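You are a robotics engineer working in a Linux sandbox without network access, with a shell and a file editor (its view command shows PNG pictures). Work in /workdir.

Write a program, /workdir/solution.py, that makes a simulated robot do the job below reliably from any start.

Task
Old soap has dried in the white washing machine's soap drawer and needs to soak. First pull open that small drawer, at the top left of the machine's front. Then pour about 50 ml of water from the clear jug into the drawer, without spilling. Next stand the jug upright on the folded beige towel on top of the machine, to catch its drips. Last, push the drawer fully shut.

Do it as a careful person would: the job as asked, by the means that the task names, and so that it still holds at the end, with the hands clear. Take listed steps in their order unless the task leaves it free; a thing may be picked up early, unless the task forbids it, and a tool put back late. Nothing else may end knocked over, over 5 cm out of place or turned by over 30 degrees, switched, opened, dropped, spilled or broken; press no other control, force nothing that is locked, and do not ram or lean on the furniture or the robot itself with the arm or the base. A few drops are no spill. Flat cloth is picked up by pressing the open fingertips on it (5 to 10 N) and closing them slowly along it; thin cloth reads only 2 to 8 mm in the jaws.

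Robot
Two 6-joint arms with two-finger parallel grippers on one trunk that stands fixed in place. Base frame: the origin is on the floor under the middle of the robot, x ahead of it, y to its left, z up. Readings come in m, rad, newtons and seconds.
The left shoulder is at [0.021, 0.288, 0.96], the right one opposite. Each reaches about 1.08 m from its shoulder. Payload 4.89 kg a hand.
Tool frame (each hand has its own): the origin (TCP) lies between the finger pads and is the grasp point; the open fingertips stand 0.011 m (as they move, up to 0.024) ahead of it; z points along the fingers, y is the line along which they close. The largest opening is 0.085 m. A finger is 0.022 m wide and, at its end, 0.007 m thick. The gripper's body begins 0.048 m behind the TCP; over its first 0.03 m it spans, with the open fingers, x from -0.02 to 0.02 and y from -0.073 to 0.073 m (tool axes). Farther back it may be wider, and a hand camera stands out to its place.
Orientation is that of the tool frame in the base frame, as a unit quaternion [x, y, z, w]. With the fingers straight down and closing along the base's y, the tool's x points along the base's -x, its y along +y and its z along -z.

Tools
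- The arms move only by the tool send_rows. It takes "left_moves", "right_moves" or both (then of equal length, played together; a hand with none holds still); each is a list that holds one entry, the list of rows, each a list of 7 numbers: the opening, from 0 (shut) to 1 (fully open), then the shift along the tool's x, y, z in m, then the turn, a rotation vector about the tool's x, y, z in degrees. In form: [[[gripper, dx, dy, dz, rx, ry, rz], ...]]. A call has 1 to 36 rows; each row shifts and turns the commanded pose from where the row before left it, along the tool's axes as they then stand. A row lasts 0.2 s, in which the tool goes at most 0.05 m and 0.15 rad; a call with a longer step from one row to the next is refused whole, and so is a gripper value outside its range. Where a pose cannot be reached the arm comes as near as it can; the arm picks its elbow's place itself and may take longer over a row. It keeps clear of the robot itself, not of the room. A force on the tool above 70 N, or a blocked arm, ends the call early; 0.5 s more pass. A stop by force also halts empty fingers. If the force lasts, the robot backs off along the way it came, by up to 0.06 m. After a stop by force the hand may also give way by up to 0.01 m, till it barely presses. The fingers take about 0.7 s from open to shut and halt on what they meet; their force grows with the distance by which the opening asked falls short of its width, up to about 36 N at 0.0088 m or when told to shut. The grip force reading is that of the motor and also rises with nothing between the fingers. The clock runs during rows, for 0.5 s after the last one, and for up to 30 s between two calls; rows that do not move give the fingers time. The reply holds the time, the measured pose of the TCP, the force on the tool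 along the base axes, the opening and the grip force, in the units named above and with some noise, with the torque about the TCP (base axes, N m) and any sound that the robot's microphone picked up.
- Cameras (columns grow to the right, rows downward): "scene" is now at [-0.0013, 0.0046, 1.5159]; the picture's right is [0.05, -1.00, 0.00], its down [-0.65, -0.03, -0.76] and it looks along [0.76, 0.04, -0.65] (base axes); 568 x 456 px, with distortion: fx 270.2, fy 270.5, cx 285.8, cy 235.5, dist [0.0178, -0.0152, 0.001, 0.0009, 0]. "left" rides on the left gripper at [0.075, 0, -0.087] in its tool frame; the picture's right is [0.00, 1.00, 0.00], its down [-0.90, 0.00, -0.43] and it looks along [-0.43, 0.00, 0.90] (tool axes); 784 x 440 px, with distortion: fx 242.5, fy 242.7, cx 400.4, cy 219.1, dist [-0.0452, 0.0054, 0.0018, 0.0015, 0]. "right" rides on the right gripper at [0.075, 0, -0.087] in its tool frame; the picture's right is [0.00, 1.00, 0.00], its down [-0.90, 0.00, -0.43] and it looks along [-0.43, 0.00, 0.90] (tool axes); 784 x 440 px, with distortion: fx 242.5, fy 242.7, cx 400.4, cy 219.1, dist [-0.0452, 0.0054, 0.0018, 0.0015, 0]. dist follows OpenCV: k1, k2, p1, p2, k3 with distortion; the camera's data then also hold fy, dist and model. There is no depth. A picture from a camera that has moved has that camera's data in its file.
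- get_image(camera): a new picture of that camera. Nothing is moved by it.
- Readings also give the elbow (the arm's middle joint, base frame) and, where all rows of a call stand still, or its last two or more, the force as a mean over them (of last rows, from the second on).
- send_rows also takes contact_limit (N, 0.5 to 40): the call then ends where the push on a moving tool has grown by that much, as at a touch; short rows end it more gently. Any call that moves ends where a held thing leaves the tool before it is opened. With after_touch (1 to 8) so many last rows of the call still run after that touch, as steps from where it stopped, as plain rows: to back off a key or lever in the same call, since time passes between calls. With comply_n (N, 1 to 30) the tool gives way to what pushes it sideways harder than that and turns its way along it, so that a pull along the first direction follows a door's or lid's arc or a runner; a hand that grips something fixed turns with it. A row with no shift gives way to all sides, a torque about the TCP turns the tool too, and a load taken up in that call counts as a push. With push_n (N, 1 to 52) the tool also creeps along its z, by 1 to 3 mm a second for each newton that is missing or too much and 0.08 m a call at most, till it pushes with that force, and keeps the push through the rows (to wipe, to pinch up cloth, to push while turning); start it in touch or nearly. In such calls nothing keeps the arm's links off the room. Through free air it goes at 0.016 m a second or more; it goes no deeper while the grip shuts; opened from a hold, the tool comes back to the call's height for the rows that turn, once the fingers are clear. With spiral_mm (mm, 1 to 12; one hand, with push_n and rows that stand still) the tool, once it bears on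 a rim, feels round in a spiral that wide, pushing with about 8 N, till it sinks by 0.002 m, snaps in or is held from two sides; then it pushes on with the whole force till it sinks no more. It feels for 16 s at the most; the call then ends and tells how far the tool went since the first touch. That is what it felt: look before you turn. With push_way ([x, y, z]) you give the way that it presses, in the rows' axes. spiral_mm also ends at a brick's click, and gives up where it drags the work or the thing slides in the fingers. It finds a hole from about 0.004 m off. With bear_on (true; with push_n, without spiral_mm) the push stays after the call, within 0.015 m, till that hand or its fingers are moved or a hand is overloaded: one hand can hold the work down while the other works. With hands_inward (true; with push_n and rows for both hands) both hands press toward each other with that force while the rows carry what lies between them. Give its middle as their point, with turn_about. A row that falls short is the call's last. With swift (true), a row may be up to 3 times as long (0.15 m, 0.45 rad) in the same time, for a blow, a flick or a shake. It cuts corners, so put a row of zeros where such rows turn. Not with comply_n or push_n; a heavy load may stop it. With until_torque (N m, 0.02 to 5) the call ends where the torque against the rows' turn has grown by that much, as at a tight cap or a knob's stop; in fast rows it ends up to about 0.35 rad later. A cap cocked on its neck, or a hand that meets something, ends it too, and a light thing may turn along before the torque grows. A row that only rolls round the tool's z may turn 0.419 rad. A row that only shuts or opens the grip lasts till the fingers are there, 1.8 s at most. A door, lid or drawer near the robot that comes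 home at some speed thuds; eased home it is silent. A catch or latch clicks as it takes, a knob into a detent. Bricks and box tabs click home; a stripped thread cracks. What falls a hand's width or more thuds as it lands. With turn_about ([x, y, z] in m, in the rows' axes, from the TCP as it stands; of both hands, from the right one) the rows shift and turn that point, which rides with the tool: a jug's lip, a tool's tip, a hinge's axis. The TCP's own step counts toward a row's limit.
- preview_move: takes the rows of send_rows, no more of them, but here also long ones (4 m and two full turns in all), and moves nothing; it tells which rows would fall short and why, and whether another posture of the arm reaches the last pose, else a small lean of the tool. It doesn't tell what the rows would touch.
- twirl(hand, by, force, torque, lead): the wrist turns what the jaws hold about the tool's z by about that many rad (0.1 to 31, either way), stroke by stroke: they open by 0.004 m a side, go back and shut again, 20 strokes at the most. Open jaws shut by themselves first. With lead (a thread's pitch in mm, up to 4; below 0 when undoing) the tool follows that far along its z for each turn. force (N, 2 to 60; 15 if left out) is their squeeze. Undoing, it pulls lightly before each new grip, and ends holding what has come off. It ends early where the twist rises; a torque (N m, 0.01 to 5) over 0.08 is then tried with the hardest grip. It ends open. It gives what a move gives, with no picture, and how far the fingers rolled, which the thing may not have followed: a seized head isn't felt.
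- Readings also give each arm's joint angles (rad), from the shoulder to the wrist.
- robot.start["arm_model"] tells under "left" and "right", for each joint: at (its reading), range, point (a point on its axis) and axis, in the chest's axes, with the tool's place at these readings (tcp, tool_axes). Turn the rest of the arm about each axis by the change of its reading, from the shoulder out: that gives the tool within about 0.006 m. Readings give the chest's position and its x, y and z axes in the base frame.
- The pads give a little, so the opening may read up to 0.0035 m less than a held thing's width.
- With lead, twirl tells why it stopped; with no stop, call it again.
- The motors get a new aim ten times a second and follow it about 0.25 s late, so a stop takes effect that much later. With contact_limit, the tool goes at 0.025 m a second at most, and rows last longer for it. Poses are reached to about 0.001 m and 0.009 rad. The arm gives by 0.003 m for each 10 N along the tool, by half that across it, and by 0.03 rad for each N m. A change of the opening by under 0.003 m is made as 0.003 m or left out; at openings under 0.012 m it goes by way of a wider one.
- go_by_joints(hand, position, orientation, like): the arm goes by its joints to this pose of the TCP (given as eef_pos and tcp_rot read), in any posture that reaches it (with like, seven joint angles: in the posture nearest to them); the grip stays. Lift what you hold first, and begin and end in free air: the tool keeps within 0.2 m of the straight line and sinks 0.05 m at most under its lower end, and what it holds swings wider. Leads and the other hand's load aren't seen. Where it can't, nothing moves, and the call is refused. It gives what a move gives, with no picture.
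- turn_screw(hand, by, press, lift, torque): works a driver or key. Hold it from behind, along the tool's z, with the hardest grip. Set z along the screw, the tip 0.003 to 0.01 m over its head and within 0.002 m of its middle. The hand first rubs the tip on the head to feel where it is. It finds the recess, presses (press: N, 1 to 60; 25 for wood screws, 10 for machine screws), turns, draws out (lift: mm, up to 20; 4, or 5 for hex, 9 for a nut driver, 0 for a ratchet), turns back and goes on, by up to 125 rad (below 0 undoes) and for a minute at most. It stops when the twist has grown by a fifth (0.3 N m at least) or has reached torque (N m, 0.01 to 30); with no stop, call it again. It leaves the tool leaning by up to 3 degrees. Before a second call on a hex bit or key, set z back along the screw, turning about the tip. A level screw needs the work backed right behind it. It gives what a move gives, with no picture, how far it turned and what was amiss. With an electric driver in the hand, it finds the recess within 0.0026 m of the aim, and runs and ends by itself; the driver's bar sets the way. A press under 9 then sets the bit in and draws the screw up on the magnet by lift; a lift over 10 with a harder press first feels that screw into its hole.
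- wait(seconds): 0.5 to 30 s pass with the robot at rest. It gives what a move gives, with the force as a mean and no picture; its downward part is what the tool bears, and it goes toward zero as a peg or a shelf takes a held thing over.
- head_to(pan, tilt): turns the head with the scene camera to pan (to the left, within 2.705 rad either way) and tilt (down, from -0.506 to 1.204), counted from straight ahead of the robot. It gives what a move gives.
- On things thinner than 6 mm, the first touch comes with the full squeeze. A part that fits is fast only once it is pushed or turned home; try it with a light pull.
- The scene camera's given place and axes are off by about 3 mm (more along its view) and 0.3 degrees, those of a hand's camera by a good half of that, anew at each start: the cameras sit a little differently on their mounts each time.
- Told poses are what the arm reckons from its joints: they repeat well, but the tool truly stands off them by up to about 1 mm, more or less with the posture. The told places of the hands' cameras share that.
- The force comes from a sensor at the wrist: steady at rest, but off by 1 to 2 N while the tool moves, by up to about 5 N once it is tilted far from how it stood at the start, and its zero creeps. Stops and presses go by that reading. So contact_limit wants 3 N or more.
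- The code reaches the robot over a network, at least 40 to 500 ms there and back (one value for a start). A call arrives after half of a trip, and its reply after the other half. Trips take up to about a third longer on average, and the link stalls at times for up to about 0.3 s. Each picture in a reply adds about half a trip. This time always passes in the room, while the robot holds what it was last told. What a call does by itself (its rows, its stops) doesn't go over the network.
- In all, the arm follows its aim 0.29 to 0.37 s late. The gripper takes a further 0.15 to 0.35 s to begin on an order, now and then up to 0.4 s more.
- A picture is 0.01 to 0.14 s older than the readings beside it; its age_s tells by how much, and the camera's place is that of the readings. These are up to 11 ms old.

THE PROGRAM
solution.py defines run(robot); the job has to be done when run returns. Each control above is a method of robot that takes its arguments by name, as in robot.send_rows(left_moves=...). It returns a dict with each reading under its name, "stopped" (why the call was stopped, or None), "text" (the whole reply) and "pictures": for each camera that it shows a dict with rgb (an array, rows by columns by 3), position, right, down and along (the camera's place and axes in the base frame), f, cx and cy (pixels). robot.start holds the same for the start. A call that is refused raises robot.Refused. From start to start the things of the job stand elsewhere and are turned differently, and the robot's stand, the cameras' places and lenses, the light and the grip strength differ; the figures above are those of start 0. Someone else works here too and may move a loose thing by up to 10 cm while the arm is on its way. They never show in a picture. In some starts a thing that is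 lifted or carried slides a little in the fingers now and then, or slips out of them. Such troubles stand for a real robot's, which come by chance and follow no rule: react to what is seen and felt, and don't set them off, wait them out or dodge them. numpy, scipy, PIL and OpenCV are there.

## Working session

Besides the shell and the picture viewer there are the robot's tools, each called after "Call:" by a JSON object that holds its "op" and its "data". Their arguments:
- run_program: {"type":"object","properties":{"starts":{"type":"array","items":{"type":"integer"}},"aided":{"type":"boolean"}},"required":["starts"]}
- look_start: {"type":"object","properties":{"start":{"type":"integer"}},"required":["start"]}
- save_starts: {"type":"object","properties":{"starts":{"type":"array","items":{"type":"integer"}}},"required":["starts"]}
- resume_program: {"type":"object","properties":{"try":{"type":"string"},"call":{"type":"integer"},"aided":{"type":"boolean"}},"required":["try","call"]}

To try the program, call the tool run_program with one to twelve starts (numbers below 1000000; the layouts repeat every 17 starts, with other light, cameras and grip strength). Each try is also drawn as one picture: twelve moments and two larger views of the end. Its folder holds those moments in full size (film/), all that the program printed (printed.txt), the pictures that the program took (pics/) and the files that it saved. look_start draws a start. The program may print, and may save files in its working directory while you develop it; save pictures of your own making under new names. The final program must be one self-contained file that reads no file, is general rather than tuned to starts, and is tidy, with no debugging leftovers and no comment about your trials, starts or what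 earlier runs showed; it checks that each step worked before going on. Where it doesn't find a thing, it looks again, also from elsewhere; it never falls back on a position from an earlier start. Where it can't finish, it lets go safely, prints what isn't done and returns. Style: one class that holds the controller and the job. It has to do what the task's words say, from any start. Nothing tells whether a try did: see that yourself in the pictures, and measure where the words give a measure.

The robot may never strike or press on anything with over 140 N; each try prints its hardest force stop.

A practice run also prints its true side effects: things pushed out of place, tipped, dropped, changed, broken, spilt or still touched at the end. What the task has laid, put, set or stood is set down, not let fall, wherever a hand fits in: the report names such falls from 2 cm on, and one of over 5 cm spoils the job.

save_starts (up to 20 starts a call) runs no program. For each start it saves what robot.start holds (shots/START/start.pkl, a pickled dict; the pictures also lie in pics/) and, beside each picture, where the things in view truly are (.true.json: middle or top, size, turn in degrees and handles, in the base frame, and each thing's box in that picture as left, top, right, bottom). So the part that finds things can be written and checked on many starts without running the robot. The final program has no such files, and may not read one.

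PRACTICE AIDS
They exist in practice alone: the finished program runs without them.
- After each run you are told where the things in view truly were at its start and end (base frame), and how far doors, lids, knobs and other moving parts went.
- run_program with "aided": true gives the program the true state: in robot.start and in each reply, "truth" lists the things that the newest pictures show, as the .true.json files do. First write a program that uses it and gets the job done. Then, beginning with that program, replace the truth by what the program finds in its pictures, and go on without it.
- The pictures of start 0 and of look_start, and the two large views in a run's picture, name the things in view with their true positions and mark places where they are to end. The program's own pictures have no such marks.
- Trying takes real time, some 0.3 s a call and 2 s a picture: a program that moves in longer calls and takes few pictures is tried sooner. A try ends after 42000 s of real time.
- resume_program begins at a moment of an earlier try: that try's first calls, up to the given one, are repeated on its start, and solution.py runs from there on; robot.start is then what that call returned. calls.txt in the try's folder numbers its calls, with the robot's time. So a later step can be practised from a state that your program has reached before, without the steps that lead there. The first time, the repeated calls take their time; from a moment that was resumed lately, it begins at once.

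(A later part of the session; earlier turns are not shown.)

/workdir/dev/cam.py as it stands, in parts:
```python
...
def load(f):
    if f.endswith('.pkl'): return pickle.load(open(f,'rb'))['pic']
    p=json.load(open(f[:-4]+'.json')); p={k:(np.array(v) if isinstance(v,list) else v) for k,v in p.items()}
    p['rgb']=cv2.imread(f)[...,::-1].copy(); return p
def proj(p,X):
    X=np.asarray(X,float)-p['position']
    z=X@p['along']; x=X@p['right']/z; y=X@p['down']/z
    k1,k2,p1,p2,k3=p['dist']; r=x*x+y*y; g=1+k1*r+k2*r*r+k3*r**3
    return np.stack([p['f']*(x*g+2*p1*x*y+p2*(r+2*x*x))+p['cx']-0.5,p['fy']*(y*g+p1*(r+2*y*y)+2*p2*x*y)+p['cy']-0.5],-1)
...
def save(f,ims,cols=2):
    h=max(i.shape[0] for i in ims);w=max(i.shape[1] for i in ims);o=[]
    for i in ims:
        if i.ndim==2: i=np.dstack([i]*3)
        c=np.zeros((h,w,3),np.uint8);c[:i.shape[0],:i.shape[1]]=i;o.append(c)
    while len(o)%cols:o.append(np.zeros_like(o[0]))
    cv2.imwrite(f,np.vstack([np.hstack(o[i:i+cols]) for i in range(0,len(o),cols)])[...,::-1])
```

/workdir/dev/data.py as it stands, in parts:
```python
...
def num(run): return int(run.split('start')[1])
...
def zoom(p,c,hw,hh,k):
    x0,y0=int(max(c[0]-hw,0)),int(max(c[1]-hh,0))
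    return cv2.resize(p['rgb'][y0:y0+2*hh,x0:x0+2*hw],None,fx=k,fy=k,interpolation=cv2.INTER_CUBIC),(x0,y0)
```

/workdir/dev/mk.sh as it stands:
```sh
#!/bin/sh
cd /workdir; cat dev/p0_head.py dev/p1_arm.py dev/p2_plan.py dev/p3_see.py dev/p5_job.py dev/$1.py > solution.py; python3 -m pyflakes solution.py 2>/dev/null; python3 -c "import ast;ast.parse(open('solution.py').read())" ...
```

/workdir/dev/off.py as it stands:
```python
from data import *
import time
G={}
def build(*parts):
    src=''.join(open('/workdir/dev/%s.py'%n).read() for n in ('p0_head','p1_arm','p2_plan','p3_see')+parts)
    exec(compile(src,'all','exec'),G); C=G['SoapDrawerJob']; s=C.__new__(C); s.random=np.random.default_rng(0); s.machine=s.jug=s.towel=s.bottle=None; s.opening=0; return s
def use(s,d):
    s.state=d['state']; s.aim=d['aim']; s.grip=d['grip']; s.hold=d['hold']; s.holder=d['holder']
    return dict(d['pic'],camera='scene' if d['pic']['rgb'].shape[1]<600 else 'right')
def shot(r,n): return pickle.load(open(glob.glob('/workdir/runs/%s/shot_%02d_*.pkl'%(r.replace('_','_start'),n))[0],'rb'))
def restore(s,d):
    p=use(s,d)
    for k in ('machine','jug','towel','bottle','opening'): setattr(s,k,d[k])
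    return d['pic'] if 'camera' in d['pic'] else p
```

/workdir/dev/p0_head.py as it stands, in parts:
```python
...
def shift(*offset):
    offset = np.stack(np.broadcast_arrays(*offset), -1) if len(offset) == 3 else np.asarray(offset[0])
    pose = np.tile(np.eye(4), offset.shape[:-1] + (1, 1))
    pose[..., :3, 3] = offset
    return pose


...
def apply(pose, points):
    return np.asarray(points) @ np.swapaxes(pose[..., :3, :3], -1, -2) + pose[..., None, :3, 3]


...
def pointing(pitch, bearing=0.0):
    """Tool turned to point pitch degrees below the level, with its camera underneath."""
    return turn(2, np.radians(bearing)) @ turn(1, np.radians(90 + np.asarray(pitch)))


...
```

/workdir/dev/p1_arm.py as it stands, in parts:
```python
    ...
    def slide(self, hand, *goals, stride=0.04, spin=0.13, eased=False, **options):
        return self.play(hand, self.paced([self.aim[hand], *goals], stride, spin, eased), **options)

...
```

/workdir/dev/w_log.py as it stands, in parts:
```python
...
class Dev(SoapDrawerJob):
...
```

View /tmp/z.png

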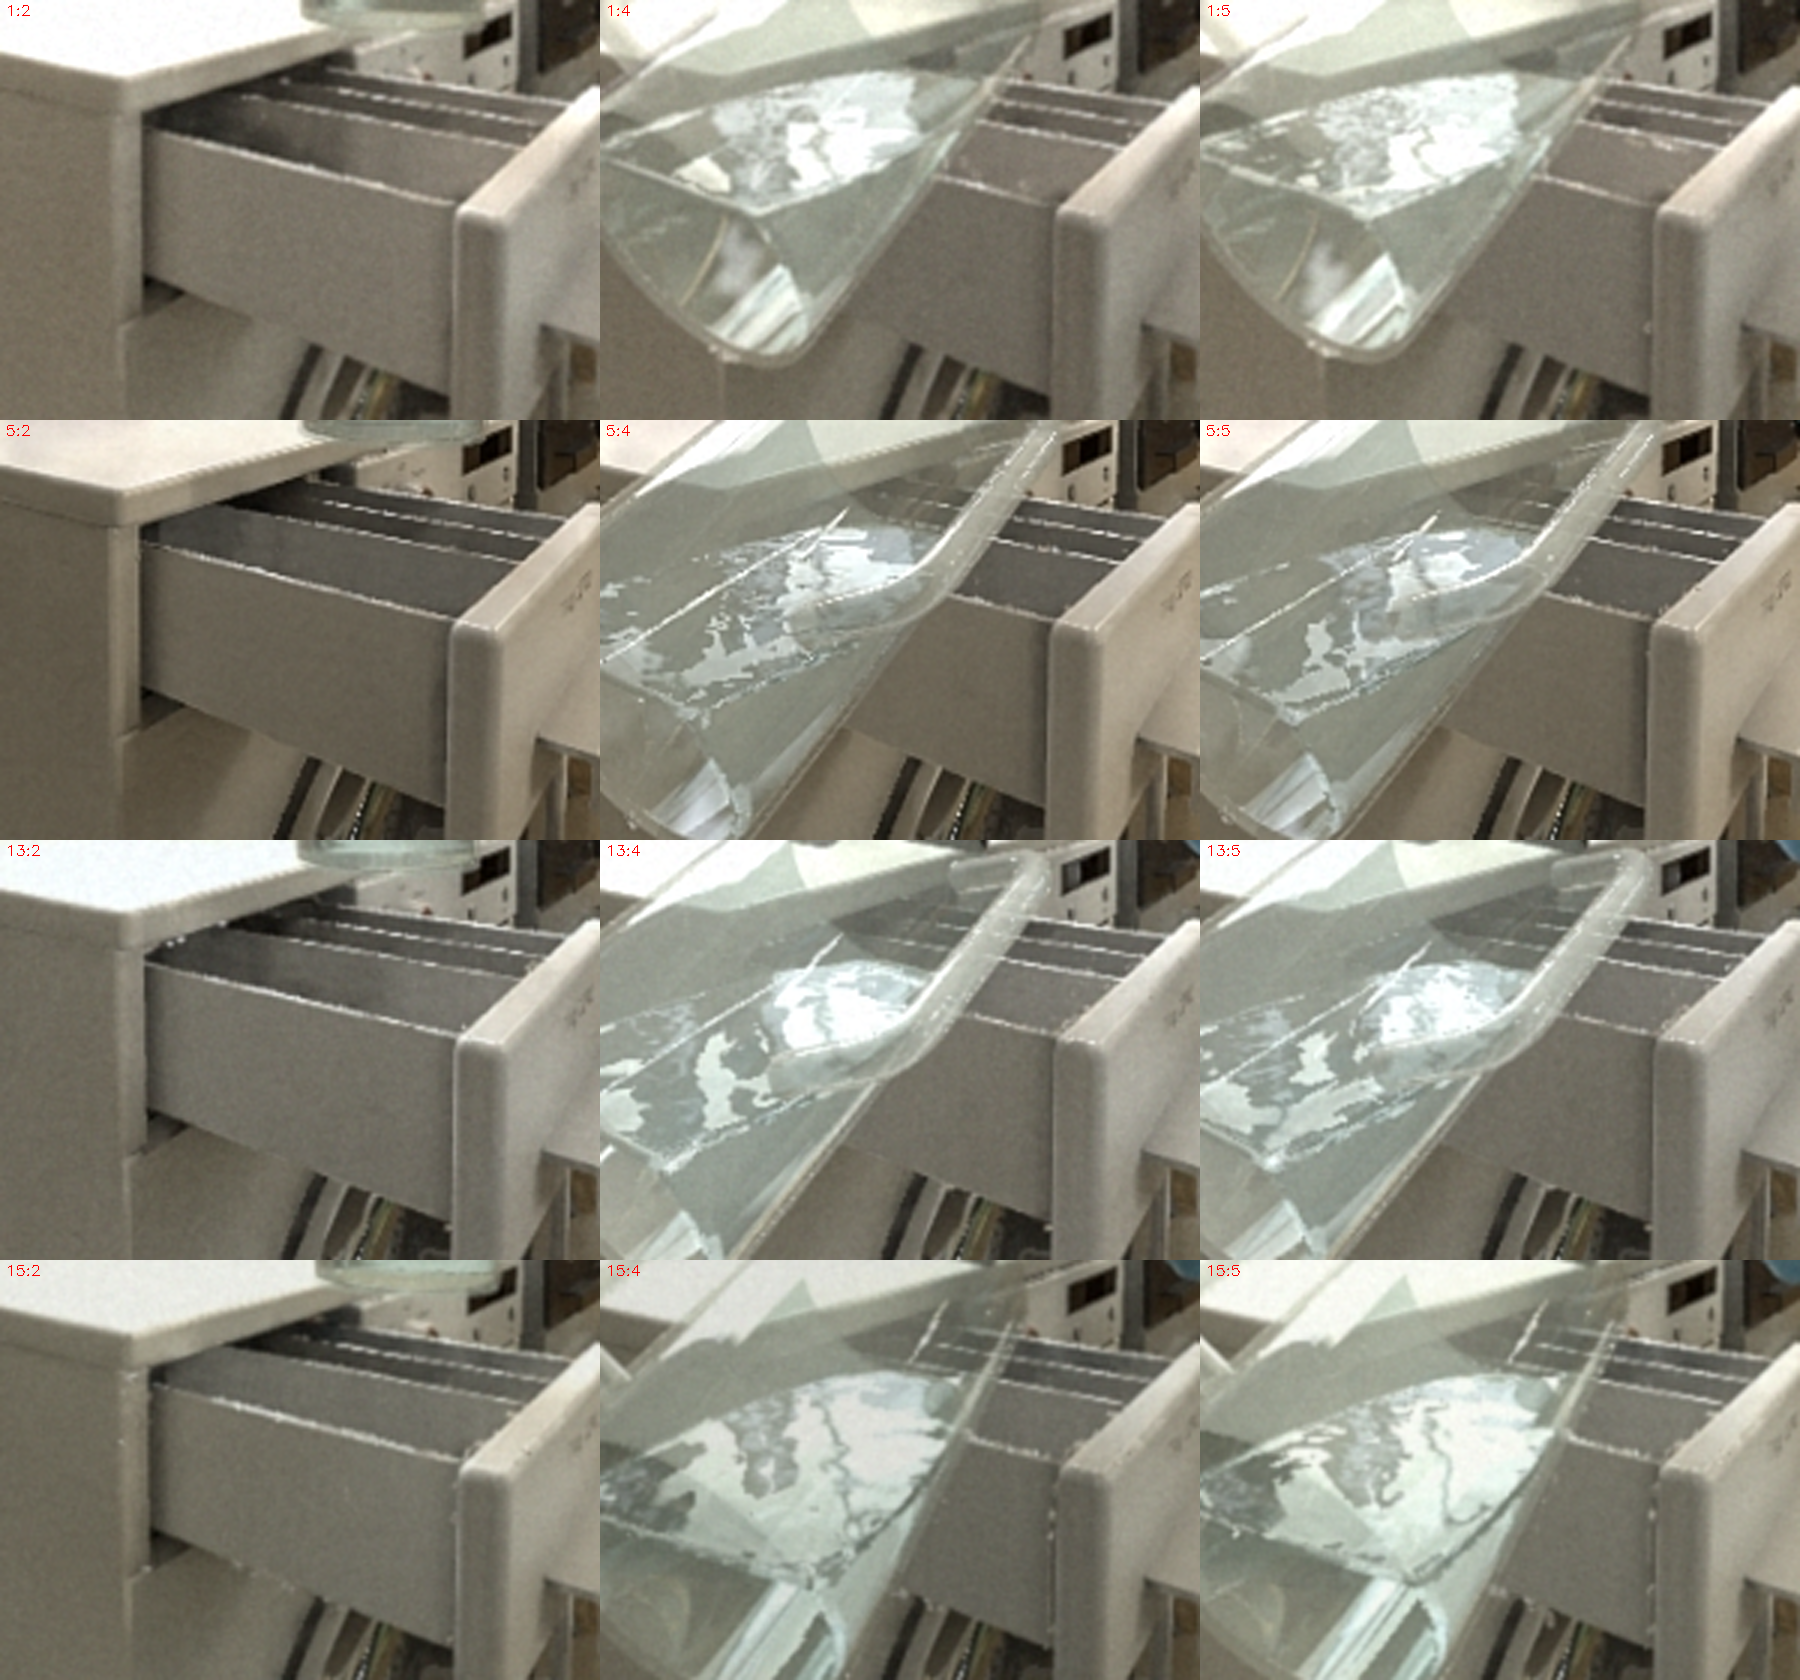

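```bash
cd /workdir && cat > dev/z4.py <<'E'
from data import *
ims=[]
for r in sys.argv[3:]:
    fs=sorted(glob.glob('/workdir/runs/%s/shot_*_right.pkl'%r.replace('_','_start'))); k=[i for i,f in enumerate(fs) if '_tip_' in f][int(sys.argv[1])]
    ds=[pickle.load(open(f,'rb')) for f in fs[k+1:k+4]]; d=ds[0]; p=dict(d['pic']); p['rgb']=np.mean([e['pic']['rgb'] for e in ds],0).astype(np.uint8)
    c=proj(p,apply(d['machine'],[[-0.06,0.085,0.8]]))[0]
    im,o=zoom(p,c,60,115,3); im=(255*(im/255.)**1.2).astype(np.uint8); cv2.putText(im,r,(5,15),0,0.5,(255,0,0),1); ims.append(cv2.copyMakeBorder(im,0,690-im.shape[0],0,360-im.shape[1],0))
save('/tmp/z.png',ims,int(sys.argv[2]))
E
cd dev; python3 z4.py 0 5 014_1 014_3 014_5 014_6 014_8 014_9 014_10 014_13 014_14 014_15
```

```text
Traceback (most recent call last):
  File "/workdir/dev/z4.py", line 4, in <module>
    fs=sorted(glob.glob('/workdir/runs/%s/shot_*_right.pkl'%r.replace('_','_start'))); k=[i for i,f in enumerate(fs) if '_tip_' in f][int(sys.argv[1])]
                                                                                         ~~~~~~~~~~~~~~~~~~~~~~~~~~~~~~~~~~~~~~~~~~~~^^^^^^^^^^^^^^^^^^
IndexError: list index out of range
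```

View /tmp/z.png

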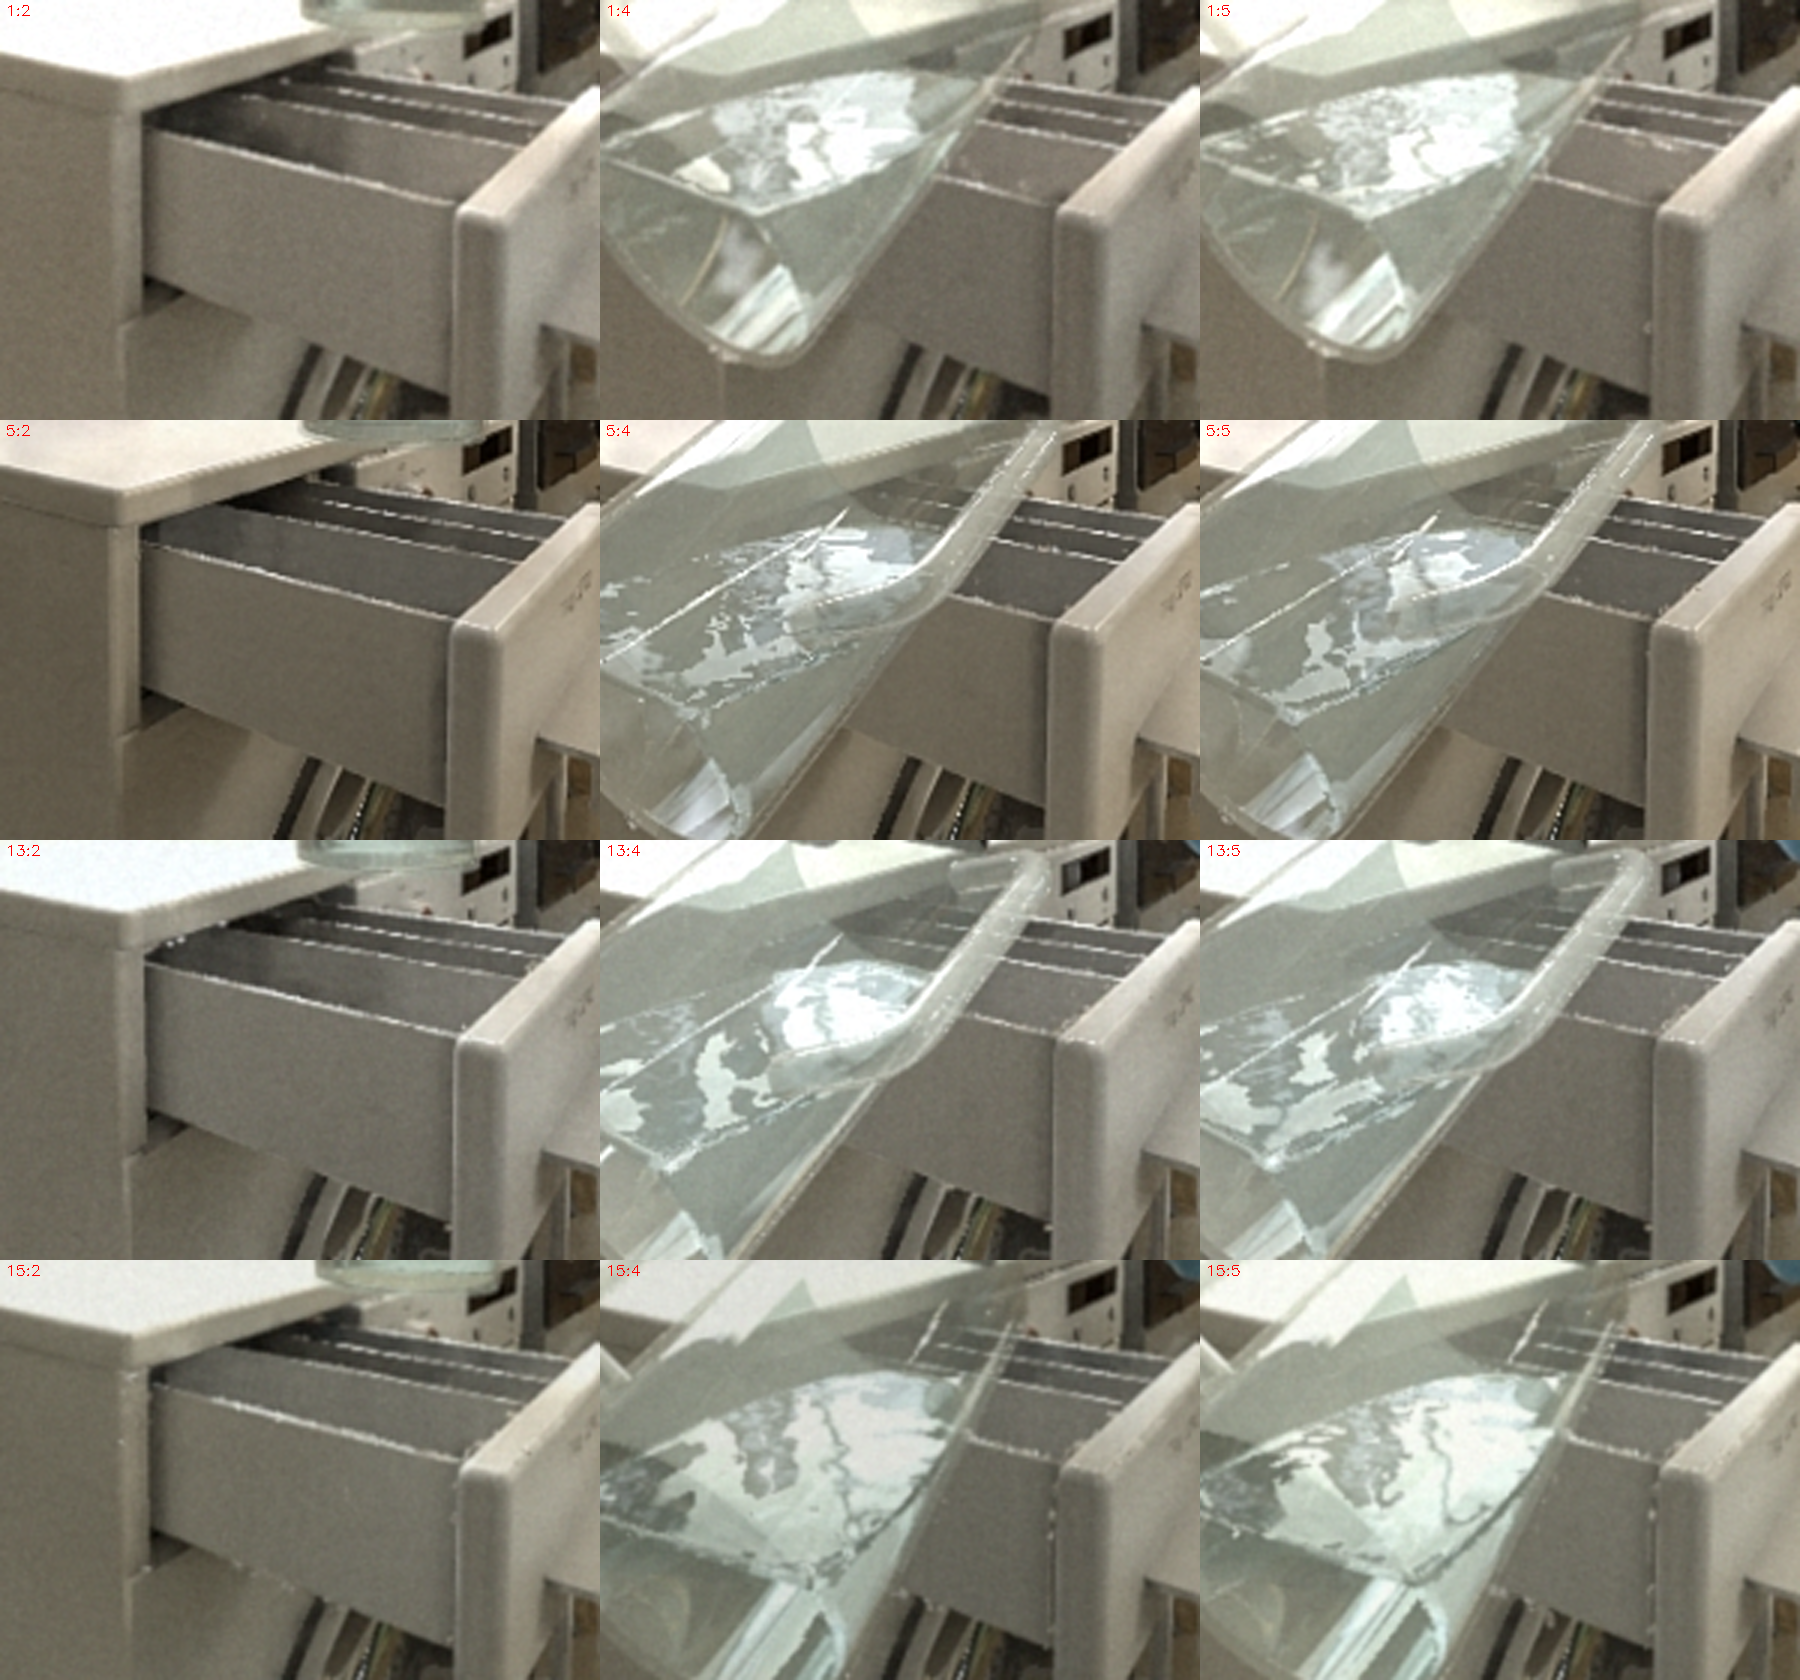

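```bash
cd /workdir/dev; sed -i "s/if '_tip_' in f/if '_tip_' in f or '_run_' in f/" z4.py; python3 z4.py 0 5 014_1 014_3 014_5 014_6 014_8 014_9 014_10 014_13 014_14 014_15 && echo ok
```

```text
ok
```

View /tmp/z.png

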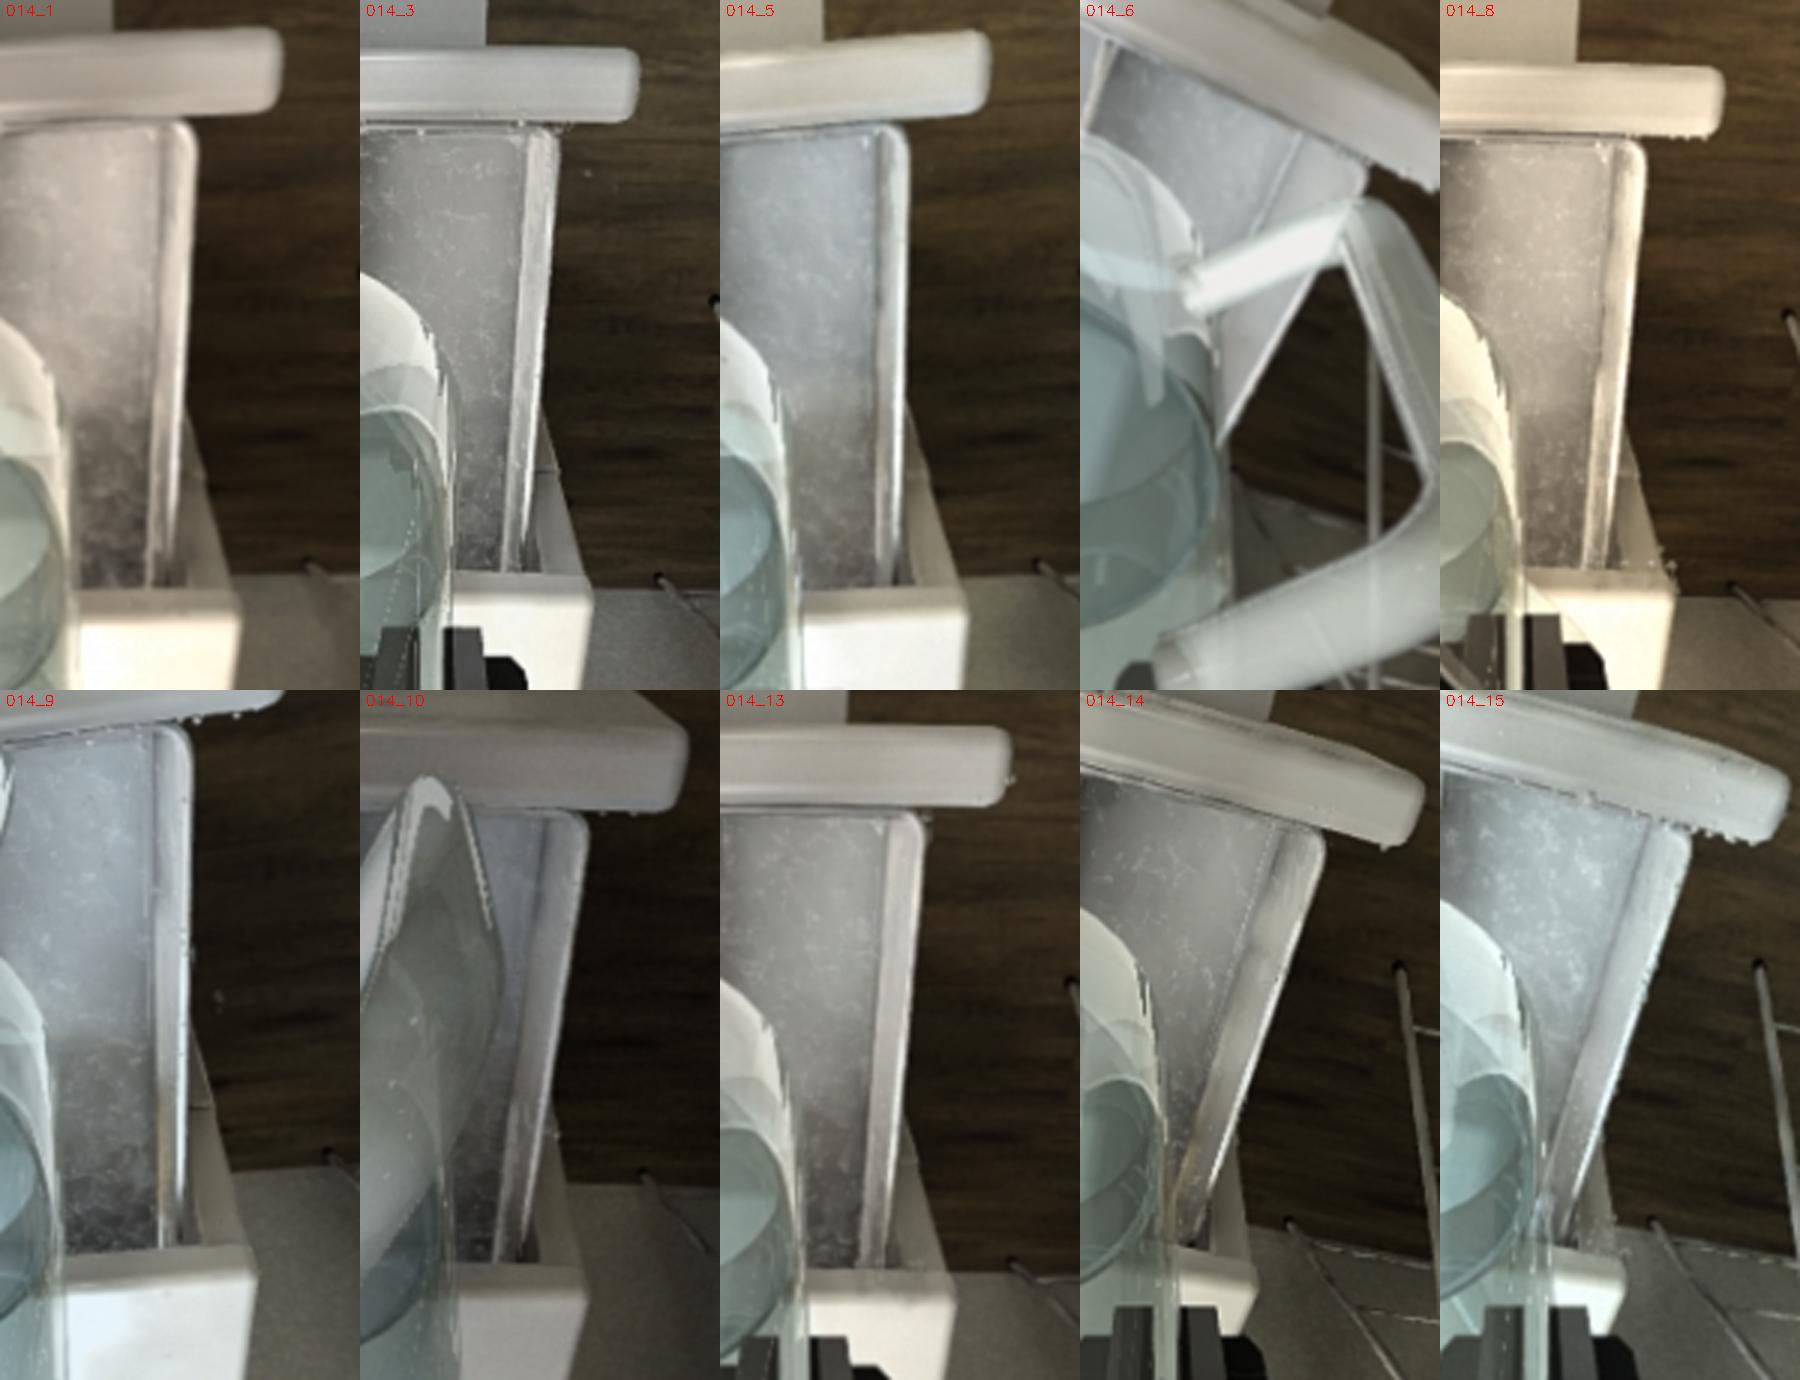

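```bash
cd /workdir; sed -n '50,64p' runs/013_start19/calls.txt | cut -c1-120; sed -n '/^> tip/,$p' runs/013_start19/printed.txt | cut -c1-150 | head -16; printf 'def run(robot):\n    print(robot.start["time"])\n' > solution.py
```

```text
50 93.3 s get_image
51 101.3 s send_rows
52 102.5 s wait
53 103.7 s wait
54 103.8 s get_image
55 105.8 s wait
56 105.9 s get_image
57 107.8 s wait
58 108.0 s get_image
59 130.3 s send_rows
60 131.4 s wait
61 131.6 s get_image
62 132.4 s get_image
63 133.9 s wait
64 136.1 s send_rows
> tip 0 58.9 64.0
  r t93.1 w259 n18 [-0.0556  0.1249  0.934 ] F [-0.7, 0.2, -7.0] w 0.0047   
 shot 15 tip right
 HOLD score 0.62 level 0.0677 (469 ml) z 0.1326 tilt 49.2 change [ 1.2  1.3 -0. ] foot [-0.0556  0.1896  0.806 ] true tilt 49
  r t101.3 w1076 n34 [-0.0565  0.0499  1.0023] F [-0.3, 0.4, -6.4] w 0.0044   
  weight 6.35 (6.11) grip 18.4
> gauge
 shot 16 gauge right
 HOLD score 0.58 level 0.0703 (489 ml) z 0.1332 tilt 1.9 change [-0.6  0.5  0. ] foot [-0.0579 -0.      0.8677] true tilt 2
 shot 17 gauge right
 HOLD score 0.57 level 0.0703 (489 ml) z 0.1332 tilt 1.9 change [ 0. -0.  0.] foot [-0.0579 -0.0001  0.8677] true tilt 2
 shot 18 gauge right
 HOLD score 0.57 level 0.0703 (489 ml) z 0.1333 tilt 1.9 change [0. 0. 0.] foot [-0.0579 -0.0001  0.8677] true tilt 2
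< gauge 488.7315109919715
Poured about 41 ml.
> hover_over_towel
```

Call:
{"op": "resume_program", "data": {"try": "013_start19", "call": 52, "aided": true}}

```text
start 19: the program ran to its end; ended at 103 s after 0 calls; force stops 0; side effects: water jug is still touched; picture: runs/015_start19/film.png
truly, at the start (base frame, m): washing machine soap drawer middle [0.746, -0.005, 0.77], slid to 0.0 (shut 0.0, open 0.2); water jug middle [0.767, -0.142, 0.93], turned -51.0 degrees; folded hand towel middle [0.793, -0.41, 0.878], turned -7.0 degrees; washing machine power button middle [0.623, -0.328, 0.76], slid to -0.0 (shut 0.0, open 0.002); washing machine start button middle [0.611, -0.433, 0.76], slid to -0.0 (shut 0.0, open 0.002); washing machine program dial middle [0.633, -0.173, 0.776], turned to -0.0 degrees (shut 0.0, open 315.0)
truly, at the end (base frame, m): washing machine soap drawer middle [0.567, 0.016, 0.77], slid to 0.1804 (shut 0.0, open 0.2); water jug middle [0.566, 0.03, 0.945], turned -39.0 degrees; folded hand towel middle [0.793, -0.41, 0.878], turned -7.0 degrees; microwave door middle [0.372, 0.652, 0.992], turned to 0.0 degrees (shut 0.0, open 100.0); washing machine program dial middle [0.633, -0.173, 0.776], turned to -0.0 degrees (shut 0.0, open 315.0); microwave power dial middle [0.596, 0.598, 1.045], turned to 180.0 degrees (shut 0.0, open 180.0); microwave timer dial middle [0.596, 0.598, 0.948], turned to -0.0 degrees (shut 0.0, open 300.0)
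truly, parts that move: washing machine soap drawer slides from 0 (shut) to 200 (open) mm: 0 at the start, 0 to 180.4 on the way, 180.4 at the end; washing machine power button slides from 0 (shut) to 2 (open) mm: -0 at the start, -0 to -0 on the way, -0 at the end; washing machine start button slides from 0 (shut) to 2 (open) mm: -0 at the start, -0 to -0 on the way, -0 at the end; washing machine program dial turns from 0 (shut) to 315 (open) degrees: -0 at the start, -0 to -0 on the way, -0 at the end; microwave door turns from 0 (shut) to 100 (open) degrees: 0 at the start, 0 to 0 on the way, 0 at the end; microwave power dial turns from 0 (shut) to 180 (open) degrees: 180 at the start, 180 to 180 on the way, 180 at the end; microwave timer dial turns from 0 (shut) to 300 (open) degrees: -0 at the start, -0 to -0 on the way, -0 at the end; washing machine door turns from 0 (shut) to 130 (open) degrees: 0 at the start, 0 to 0 on the way, 0 at the end
102.5
```

```bash
cd /workdir; cat solution.py; ls runs | tail -3; sed -n '59,100p' runs/013_start19/calls.txt | cut -c1-60 | paste - - -; sed -n '/^> shut_drawer/,$p' runs/013_start19/printed.txt | cut -c1-130 | head -14
```

```text
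def run(robot):
    print(robot.start["time"])
014_start8
014_start9
015_start19
59 130.3 s send_rows	60 131.4 s wait	61 131.6 s get_image
62 132.4 s get_image	63 133.9 s wait	64 136.1 s send_rows
65 137.2 s wait	66 138.2 s send_rows	67 139.4 s wait
68 142.1 s send_rows	69 143.7 s send_rows	70 146.3 s send_rows
71 146.4 s get_image	72 149.1 s send_rows	73 149.2 s get_image
74 150.7 s send_rows	75 153.8 s send_rows	76 154.0 s get_image
77 159.4 s send_rows	78 161.1 s send_rows	79 168.5 s send_rows
80 171.6 s send_rows	81 172.5 s send_rows	82 175.5 s send_rows
83 176.7 s send_rows	84 180.3 s send_rows	85 181.5 s send_rows
86 182.8 s send_rows	87 184.6 s send_rows	88 184.7 s get_image
89 185.8 s send_rows	90 190.2 s send_rows	91 190.3 s get_image
> shut_drawer
  r t159.4 w5062 n22 [-0.2097  0.0005  0.8668] F [-0.5, -0.5, -0.4] w 0.0   
  r t161.1 w5182 n5 [-0.1835 -0.      0.8058] F [-0.7, 0.2, -0.1] w 0.0   
  r t168.5 w5718 n33 [-0.0103 -0.0001  0.806 ] F [-1.7, 0.2, -0.2] w 0.0   
  r t171.6 w5941 n24 [-0.0004 -0.      0.806 ] F [-3.9, 0.2, -0.5] w 0.0 {'contact_limit': 10} stopped in row 12 (right hand): the
  r t172.5 w6007 n1 [-0.0033 -0.0002  0.8062] F [-0.5, -0.2, -0.5] w 0.0   
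  r t175.5 w6218 n21 [ 0.0029 -0.0002  0.8068] F [-1.8, 0.0, -0.5] w 0.0 {'contact_limit': 20} stopped in row 12 (right hand): the
  r t176.7 w6300 n2 [-0.004   0.0003  0.8055] F [-0.5, 0.0, -0.1] w 0.0   
  r t180.3 w6564 n21 [0.003  0.0006 0.8057] F [-5.3, -0.1, 0.7] w 0.0 {'contact_limit': 30} stopped in row 15 (right hand): the fo
  r t181.5 w6649 n2 [-0.0044 -0.0007  0.8058] F [-0.5, 0.2, -0.3] w 0.0   
  r t182.8 w6740 n3 [-0.0602 -0.0004  0.8647] F [-0.6, 0.4, -0.5] w 0.0   
  r t184.6 w6846 n5 [-0.1172 -0.0305  1.0249] F [0.0, 0.3, -0.7] w 0.0847   
 shot 24 viewdrawer right
 OPENING 0.000 0.0
```

Call:
{"op": "resume_program", "data": {"try": "013_start19", "call": 78, "aided": true}}

```text
start 19: the program ran to its end; ended at 161 s after 0 calls; force stops 0; side effects: none; picture: runs/016_start19/film.png
truly, at the start (base frame, m): washing machine soap drawer middle [0.746, -0.005, 0.77], slid to 0.0 (shut 0.0, open 0.2); water jug middle [0.767, -0.142, 0.93], turned -51.0 degrees; folded hand towel middle [0.793, -0.41, 0.878], turned -7.0 degrees; washing machine power button middle [0.623, -0.328, 0.76], slid to -0.0 (shut 0.0, open 0.002); washing machine start button middle [0.611, -0.433, 0.76], slid to -0.0 (shut 0.0, open 0.002); washing machine program dial middle [0.633, -0.173, 0.776], turned to -0.0 degrees (shut 0.0, open 315.0)
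truly, at the end (base frame, m): washing machine soap drawer middle [0.567, 0.016, 0.77], slid to 0.1804 (shut 0.0, open 0.2); water jug middle [0.77, -0.393, 0.973], turned -40.0 degrees; folded hand towel middle [0.793, -0.41, 0.871], turned -7.0 degrees; washing machine program dial middle [0.633, -0.173, 0.776], turned to -0.0 degrees (shut 0.0, open 315.0); microwave door middle [0.372, 0.652, 0.992], turned to 0.0 degrees (shut 0.0, open 100.0); wheat pack middle [0.447, 0.824, 1.141]; microwave power dial middle [0.596, 0.598, 1.045], turned to 180.0 degrees (shut 0.0, open 180.0); washing machine power button middle [0.623, -0.328, 0.76], slid to -0.0 (shut 0.0, open 0.002); microwave timer dial middle [0.596, 0.598, 0.948], turned to -0.0 degrees (shut 0.0, open 300.0); surface spray middle [0.101, 0.777, 1.045], turned 83.0 degrees
truly, parts that move: washing machine soap drawer slides from 0 (shut) to 200 (open) mm: 0 at the start, 0 to 180.4 on the way, 180.4 at the end; washing machine power button slides from 0 (shut) to 2 (open) mm: -0 at the start, -0 to -0 on the way, -0 at the end; washing machine start button slides from 0 (shut) to 2 (open) mm: -0 at the start, -0 to -0 on the way, -0 at the end; washing machine program dial turns from 0 (shut) to 315 (open) degrees: -0 at the start, -0 to -0 on the way, -0 at the end; microwave door turns from 0 (shut) to 100 (open) degrees: 0 at the start, 0 to 0 on the way, 0 at the end; microwave power dial turns from 0 (shut) to 180 (open) degrees: 180 at the start, 180 to 180 on the way, 180 at the end; microwave timer dial turns from 0 (shut) to 300 (open) degrees: -0 at the start, -0 to -0 on the way, -0 at the end; tumble dryer water tank slides from 0 (shut) to 200 (open) mm: 0 at the start, 0 to 0 on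 the way, 0 at the end
161.1
```

```bash
cd /workdir/dev; python3 - <<'E'
from off import *
d=shot('013_19',23); open('/tmp/m.txt','w').write(repr(d['machine'].tolist()))
E
sed '/^def run(robot)/,$d' w_log.py > w_exp2.py && cat >> w_exp2.py <<E
def run(robot):
    d=Dev(robot); d.machine=np.array($(cat /tmp/m.txt)); d.grip['right']=0
    at=lambda depth: d.machine @ shift(depth, 0, 0.806) @ pointing(60)
    d.slide("right", at(-0.01), stride=0.008, eased=True)
E
./mk.sh w_exp2
```

```text
 1174  6674 60373 solution.py
```

Call:
{"op": "resume_program", "data": {"try": "013_start19", "call": 78}}

```text
start 19: the program ran to its end; ended at 169 s after 1 calls; force stops 0; side effects: washer drawer is still touched; picture: runs/017_start19/film.png
truly, at the start (base frame, m): washing machine soap drawer middle [0.746, -0.005, 0.77], slid to 0.0 (shut 0.0, open 0.2); water jug middle [0.767, -0.142, 0.93], turned -51.0 degrees; folded hand towel middle [0.793, -0.41, 0.878], turned -7.0 degrees; washing machine power button middle [0.623, -0.328, 0.76], slid to -0.0 (shut 0.0, open 0.002); washing machine start button middle [0.611, -0.433, 0.76], slid to -0.0 (shut 0.0, open 0.002); washing machine program dial middle [0.633, -0.173, 0.776], turned to -0.0 degrees (shut 0.0, open 315.0)
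truly, at the end (base frame, m): washing machine soap drawer middle [0.732, -0.003, 0.77], slid to 0.0133 (shut 0.0, open 0.2); water jug middle [0.77, -0.393, 0.973], turned -40.0 degrees; folded hand towel middle [0.793, -0.41, 0.871], turned -7.0 degrees; washing machine program dial middle [0.633, -0.173, 0.776], turned to -0.0 degrees (shut 0.0, open 315.0); microwave door middle [0.372, 0.652, 0.992], turned to 0.0 degrees (shut 0.0, open 100.0); wheat pack middle [0.447, 0.824, 1.141]; microwave power dial middle [0.596, 0.598, 1.045], turned to 180.0 degrees (shut 0.0, open 180.0); washing machine power button middle [0.623, -0.328, 0.76], slid to -0.0 (shut 0.0, open 0.002); microwave timer dial middle [0.596, 0.598, 0.948], turned to -0.0 degrees (shut 0.0, open 300.0); washing machine door middle [0.64, -0.181, 0.442], turned to -0.0 degrees (shut 0.0, open 130.0); laundry detergent middle [1.029, -0.102, 0.991], turned -97.0 degrees; surface spray middle [0.101, 0.777, 1.045], turned 83.0 degrees; washing machine start button middle [0.611, -0.433, 0.76], slid to -0.0 (shut 0.0, open 0.002)
truly, parts that move: washing machine soap drawer slides from 0 (shut) to 200 (open) mm: 0 at the start, 0 to 180.4 on the way, 13.3 at the end; washing machine power button slides from 0 (shut) to 2 (open) mm: -0 at the start, -0 to -0 on the way, -0 at the end; washing machine start button slides from 0 (shut) to 2 (open) mm: -0 at the start, -0 to -0 on the way, -0 at the end; washing machine program dial turns from 0 (shut) to 315 (open) degrees: -0 at the start, -0 to -0 on the way, -0 at the end; microwave door turns from 0 (shut) to 100 (open) degrees: 0 at the start, 0 to 0 on the way, 0 at the end; microwave power dial turns from 0 (shut) to 180 (open) degrees: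 180 at the start, 180 to 180 on the way, 180 at the end; microwave timer dial turns from 0 (shut) to 300 (open) degrees: -0 at the start, -0 to -0 on the way, -0 at the end; washing machine door turns from 0 (shut) to 130 (open) degrees: -0 at the start, -0 to -0 on the way, -0 at the end
  r t168.5 w700 n33 [-0.0106 -0.      0.8068] F [-1.8, -0.3, 0.1] w 0.0
```

```bash
cd /workdir; ls runs/016_start19 runs/016_start19/pics runs/016_start19/film | head -80 | tr '\n' ' '; echo; ls runs/013_start19/pics | tr '\n' ' '; ls runs/013_start19/film | tr '\n' ' '
```

```text
runs/016_start19: calls.txt film film.png printed.txt solution.py  runs/016_start19/film: 00_101s.png 01_108s.png 02_108s.png 03_130s.png 04_130s.png 05_137s.png 06_137s.png 07_146s.png 08_146s.png 09_154s.png 10_154s.png 11_161s.png 
000_left.json 000_left.png 000_right.json 000_right.png 000_scene.json 000_scene.png 005_scene.json 005_scene.png 006_scene.json 006_scene.png 008_right.json 008_right.png 020_right.json 020_right.png 030_right.json 030_right.png 033_right.json 033_right.png 035_right.json 035_right.png 037_right.json 037_right.png 041_right.json 041_right.png 049_right.json 049_right.png 053_right.json 053_right.png 055_right.json 055_right.png 058_right.json 058_right.png 060_right.json 060_right.png 063_right.json 063_right.png 068_right.json 068_right.png 070_right.json 070_right.png 073_right.json 073_right.png 077_right.json 077_right.png 078_scene.json 078_scene.png 088_right.json 088_right.png 090_right.json 090_right.png 094_scene.json 094_scene.png 108_right.json 108_right.png 112_scene.json 112_scene.png 00_0s.png 01_8s.png 02_25s.png 03_38s.png 04_58s.png 05_68s.png 06_93s.png 07_108s.png 08_142s.png 09_154s.png 10_190s.png 11_190s.png ls: cannot access 'runs/016_start19/pics': No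 such file or directory
```

```bash
cd /workdir/dev; cat > g1.py <<'E'
from off import *
s=build('p5_job')
for r in sorted(glob.glob('/workdir/runs/014_*'),key=num):
    o=''; groups=[]; last=None
    for f in sorted(glob.glob(r+'/shot*')):
        tag=f.split('_')[-2]
        if tag=='gauge':
            d=pickle.load(open(f,'rb')); st=d['state']
            if last!='gauge': groups.append([])
            groups[-1].append((st['time'],-st['right_mean force'][2],np.degrees(d['hold'][2,1]),st['right_grasp_force']))
        last=tag
    P=re.findall(r'POURED (\d+)',open(r+'/printed.txt').read())
    print(num(r),P,(-np.diff([np.mean(g,0)[1] for g in groups])*102).round(),' | '.join(' '.join('%.2f'%x[1] for x in g) for g in groups),'sag',[round(g[-1][2],1) for g in groups],groups[0][0][3])
print([k for k in st])
E
python3 g1.py | sed 's/np.float64//g'
```

```text
1 ['46', '96'] [151. -62.] 6.90 6.94 6.95 | 5.44 5.47 5.45 | 6.08 6.08 6.09 6.05 6.03 6.06 6.04 sag [(-1.6), (-1.1), (-1.2)] 29.2
3 ['49', '93'] [57. 73.] 7.07 7.03 7.05 | 6.48 6.50 6.49 | 5.71 5.71 5.75 5.76 5.83 5.77 5.81 5.82 sag [(-4.7), (-4.4), (-1.8)] 25.7
5 ['44', '86'] [ 90. 115.] 7.25 7.25 7.23 | 6.34 6.37 6.38 | 5.28 5.25 5.18 sag [(-1.0), (-1.0), (-1.2)] 30.4
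6 ['48', '88'] [ 93. 107.] 8.52 8.51 8.51 | 7.57 7.63 7.61 | 6.55 6.55 6.55 sag [(-0.6), (-1.4), (-0.8)] 28.8
8 ['41', '106'] [144. -48.] 6.58 6.59 6.59 | 5.17 5.18 5.18 | 5.68 5.66 5.66 5.60 5.60 5.59 5.66 5.74 sag [(-2.4), (-0.9), (-1.5)] 19.3
9 ['45', '79'] [37. 53.] 6.22 6.20 6.16 | 5.84 5.83 5.81 | 5.29 5.29 5.35 5.32 5.31 5.28 sag [(-0.7), (-1.5), (-1.0)] 30.1
10 ['41', '79'] [56. 92.] 6.23 6.22 6.21 | 5.67 5.69 5.66 | 4.78 4.75 4.78 sag [(-0.7), (-1.0), (-0.7)] 37.5
11 [] [] 5.32 5.31 5.33 5.30 sag [(-7.0)] 24.8
13 ['44', '114'] [-45.  58.] 5.69 5.65 5.69 | 6.11 6.14 6.09 | 5.58 5.53 5.53 5.54 sag [(-5.2), (-1.6), (-1.6)] 24.4
14 ['44', '80'] [ 41. 154.] 5.62 5.68 5.68 | 5.27 5.28 5.23 | 3.71 3.75 3.78 sag [(-0.9), (-0.8), (-0.5)] 40.8
15 ['65', '84'] [71. 73.] 6.50 6.52 6.52 6.55 6.53 6.57 6.56 6.58 | 5.85 5.84 5.84 | 5.14 5.11 5.12 sag [(-0.9), (-1.4), (-1.4)] 36.5
16 ['54', '73'] [ 63. 103.] 6.62 6.60 6.63 | 6.00 6.00 6.01 | 5.01 4.98 5.00 sag [(-0.8), (-0.9), (-0.9)] 38.7
['stopped', 'text', 'time', 'left_eef_pos', 'left_tcp_rot', 'left_contact_force', 'left_mean force', 'left_moment', 'left_width', 'left_grasp_force', 'left_joint angles', 'left_elbow', 'right_eef_pos', 'right_tcp_rot', 'right_contact_force', 'right_mean force', 'right_moment', 'right_width', 'right_grasp_force', 'right_joint angles', 'right_elbow', 'chest position', 'chest axes', 'head pan, tilt', 'truth']
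```

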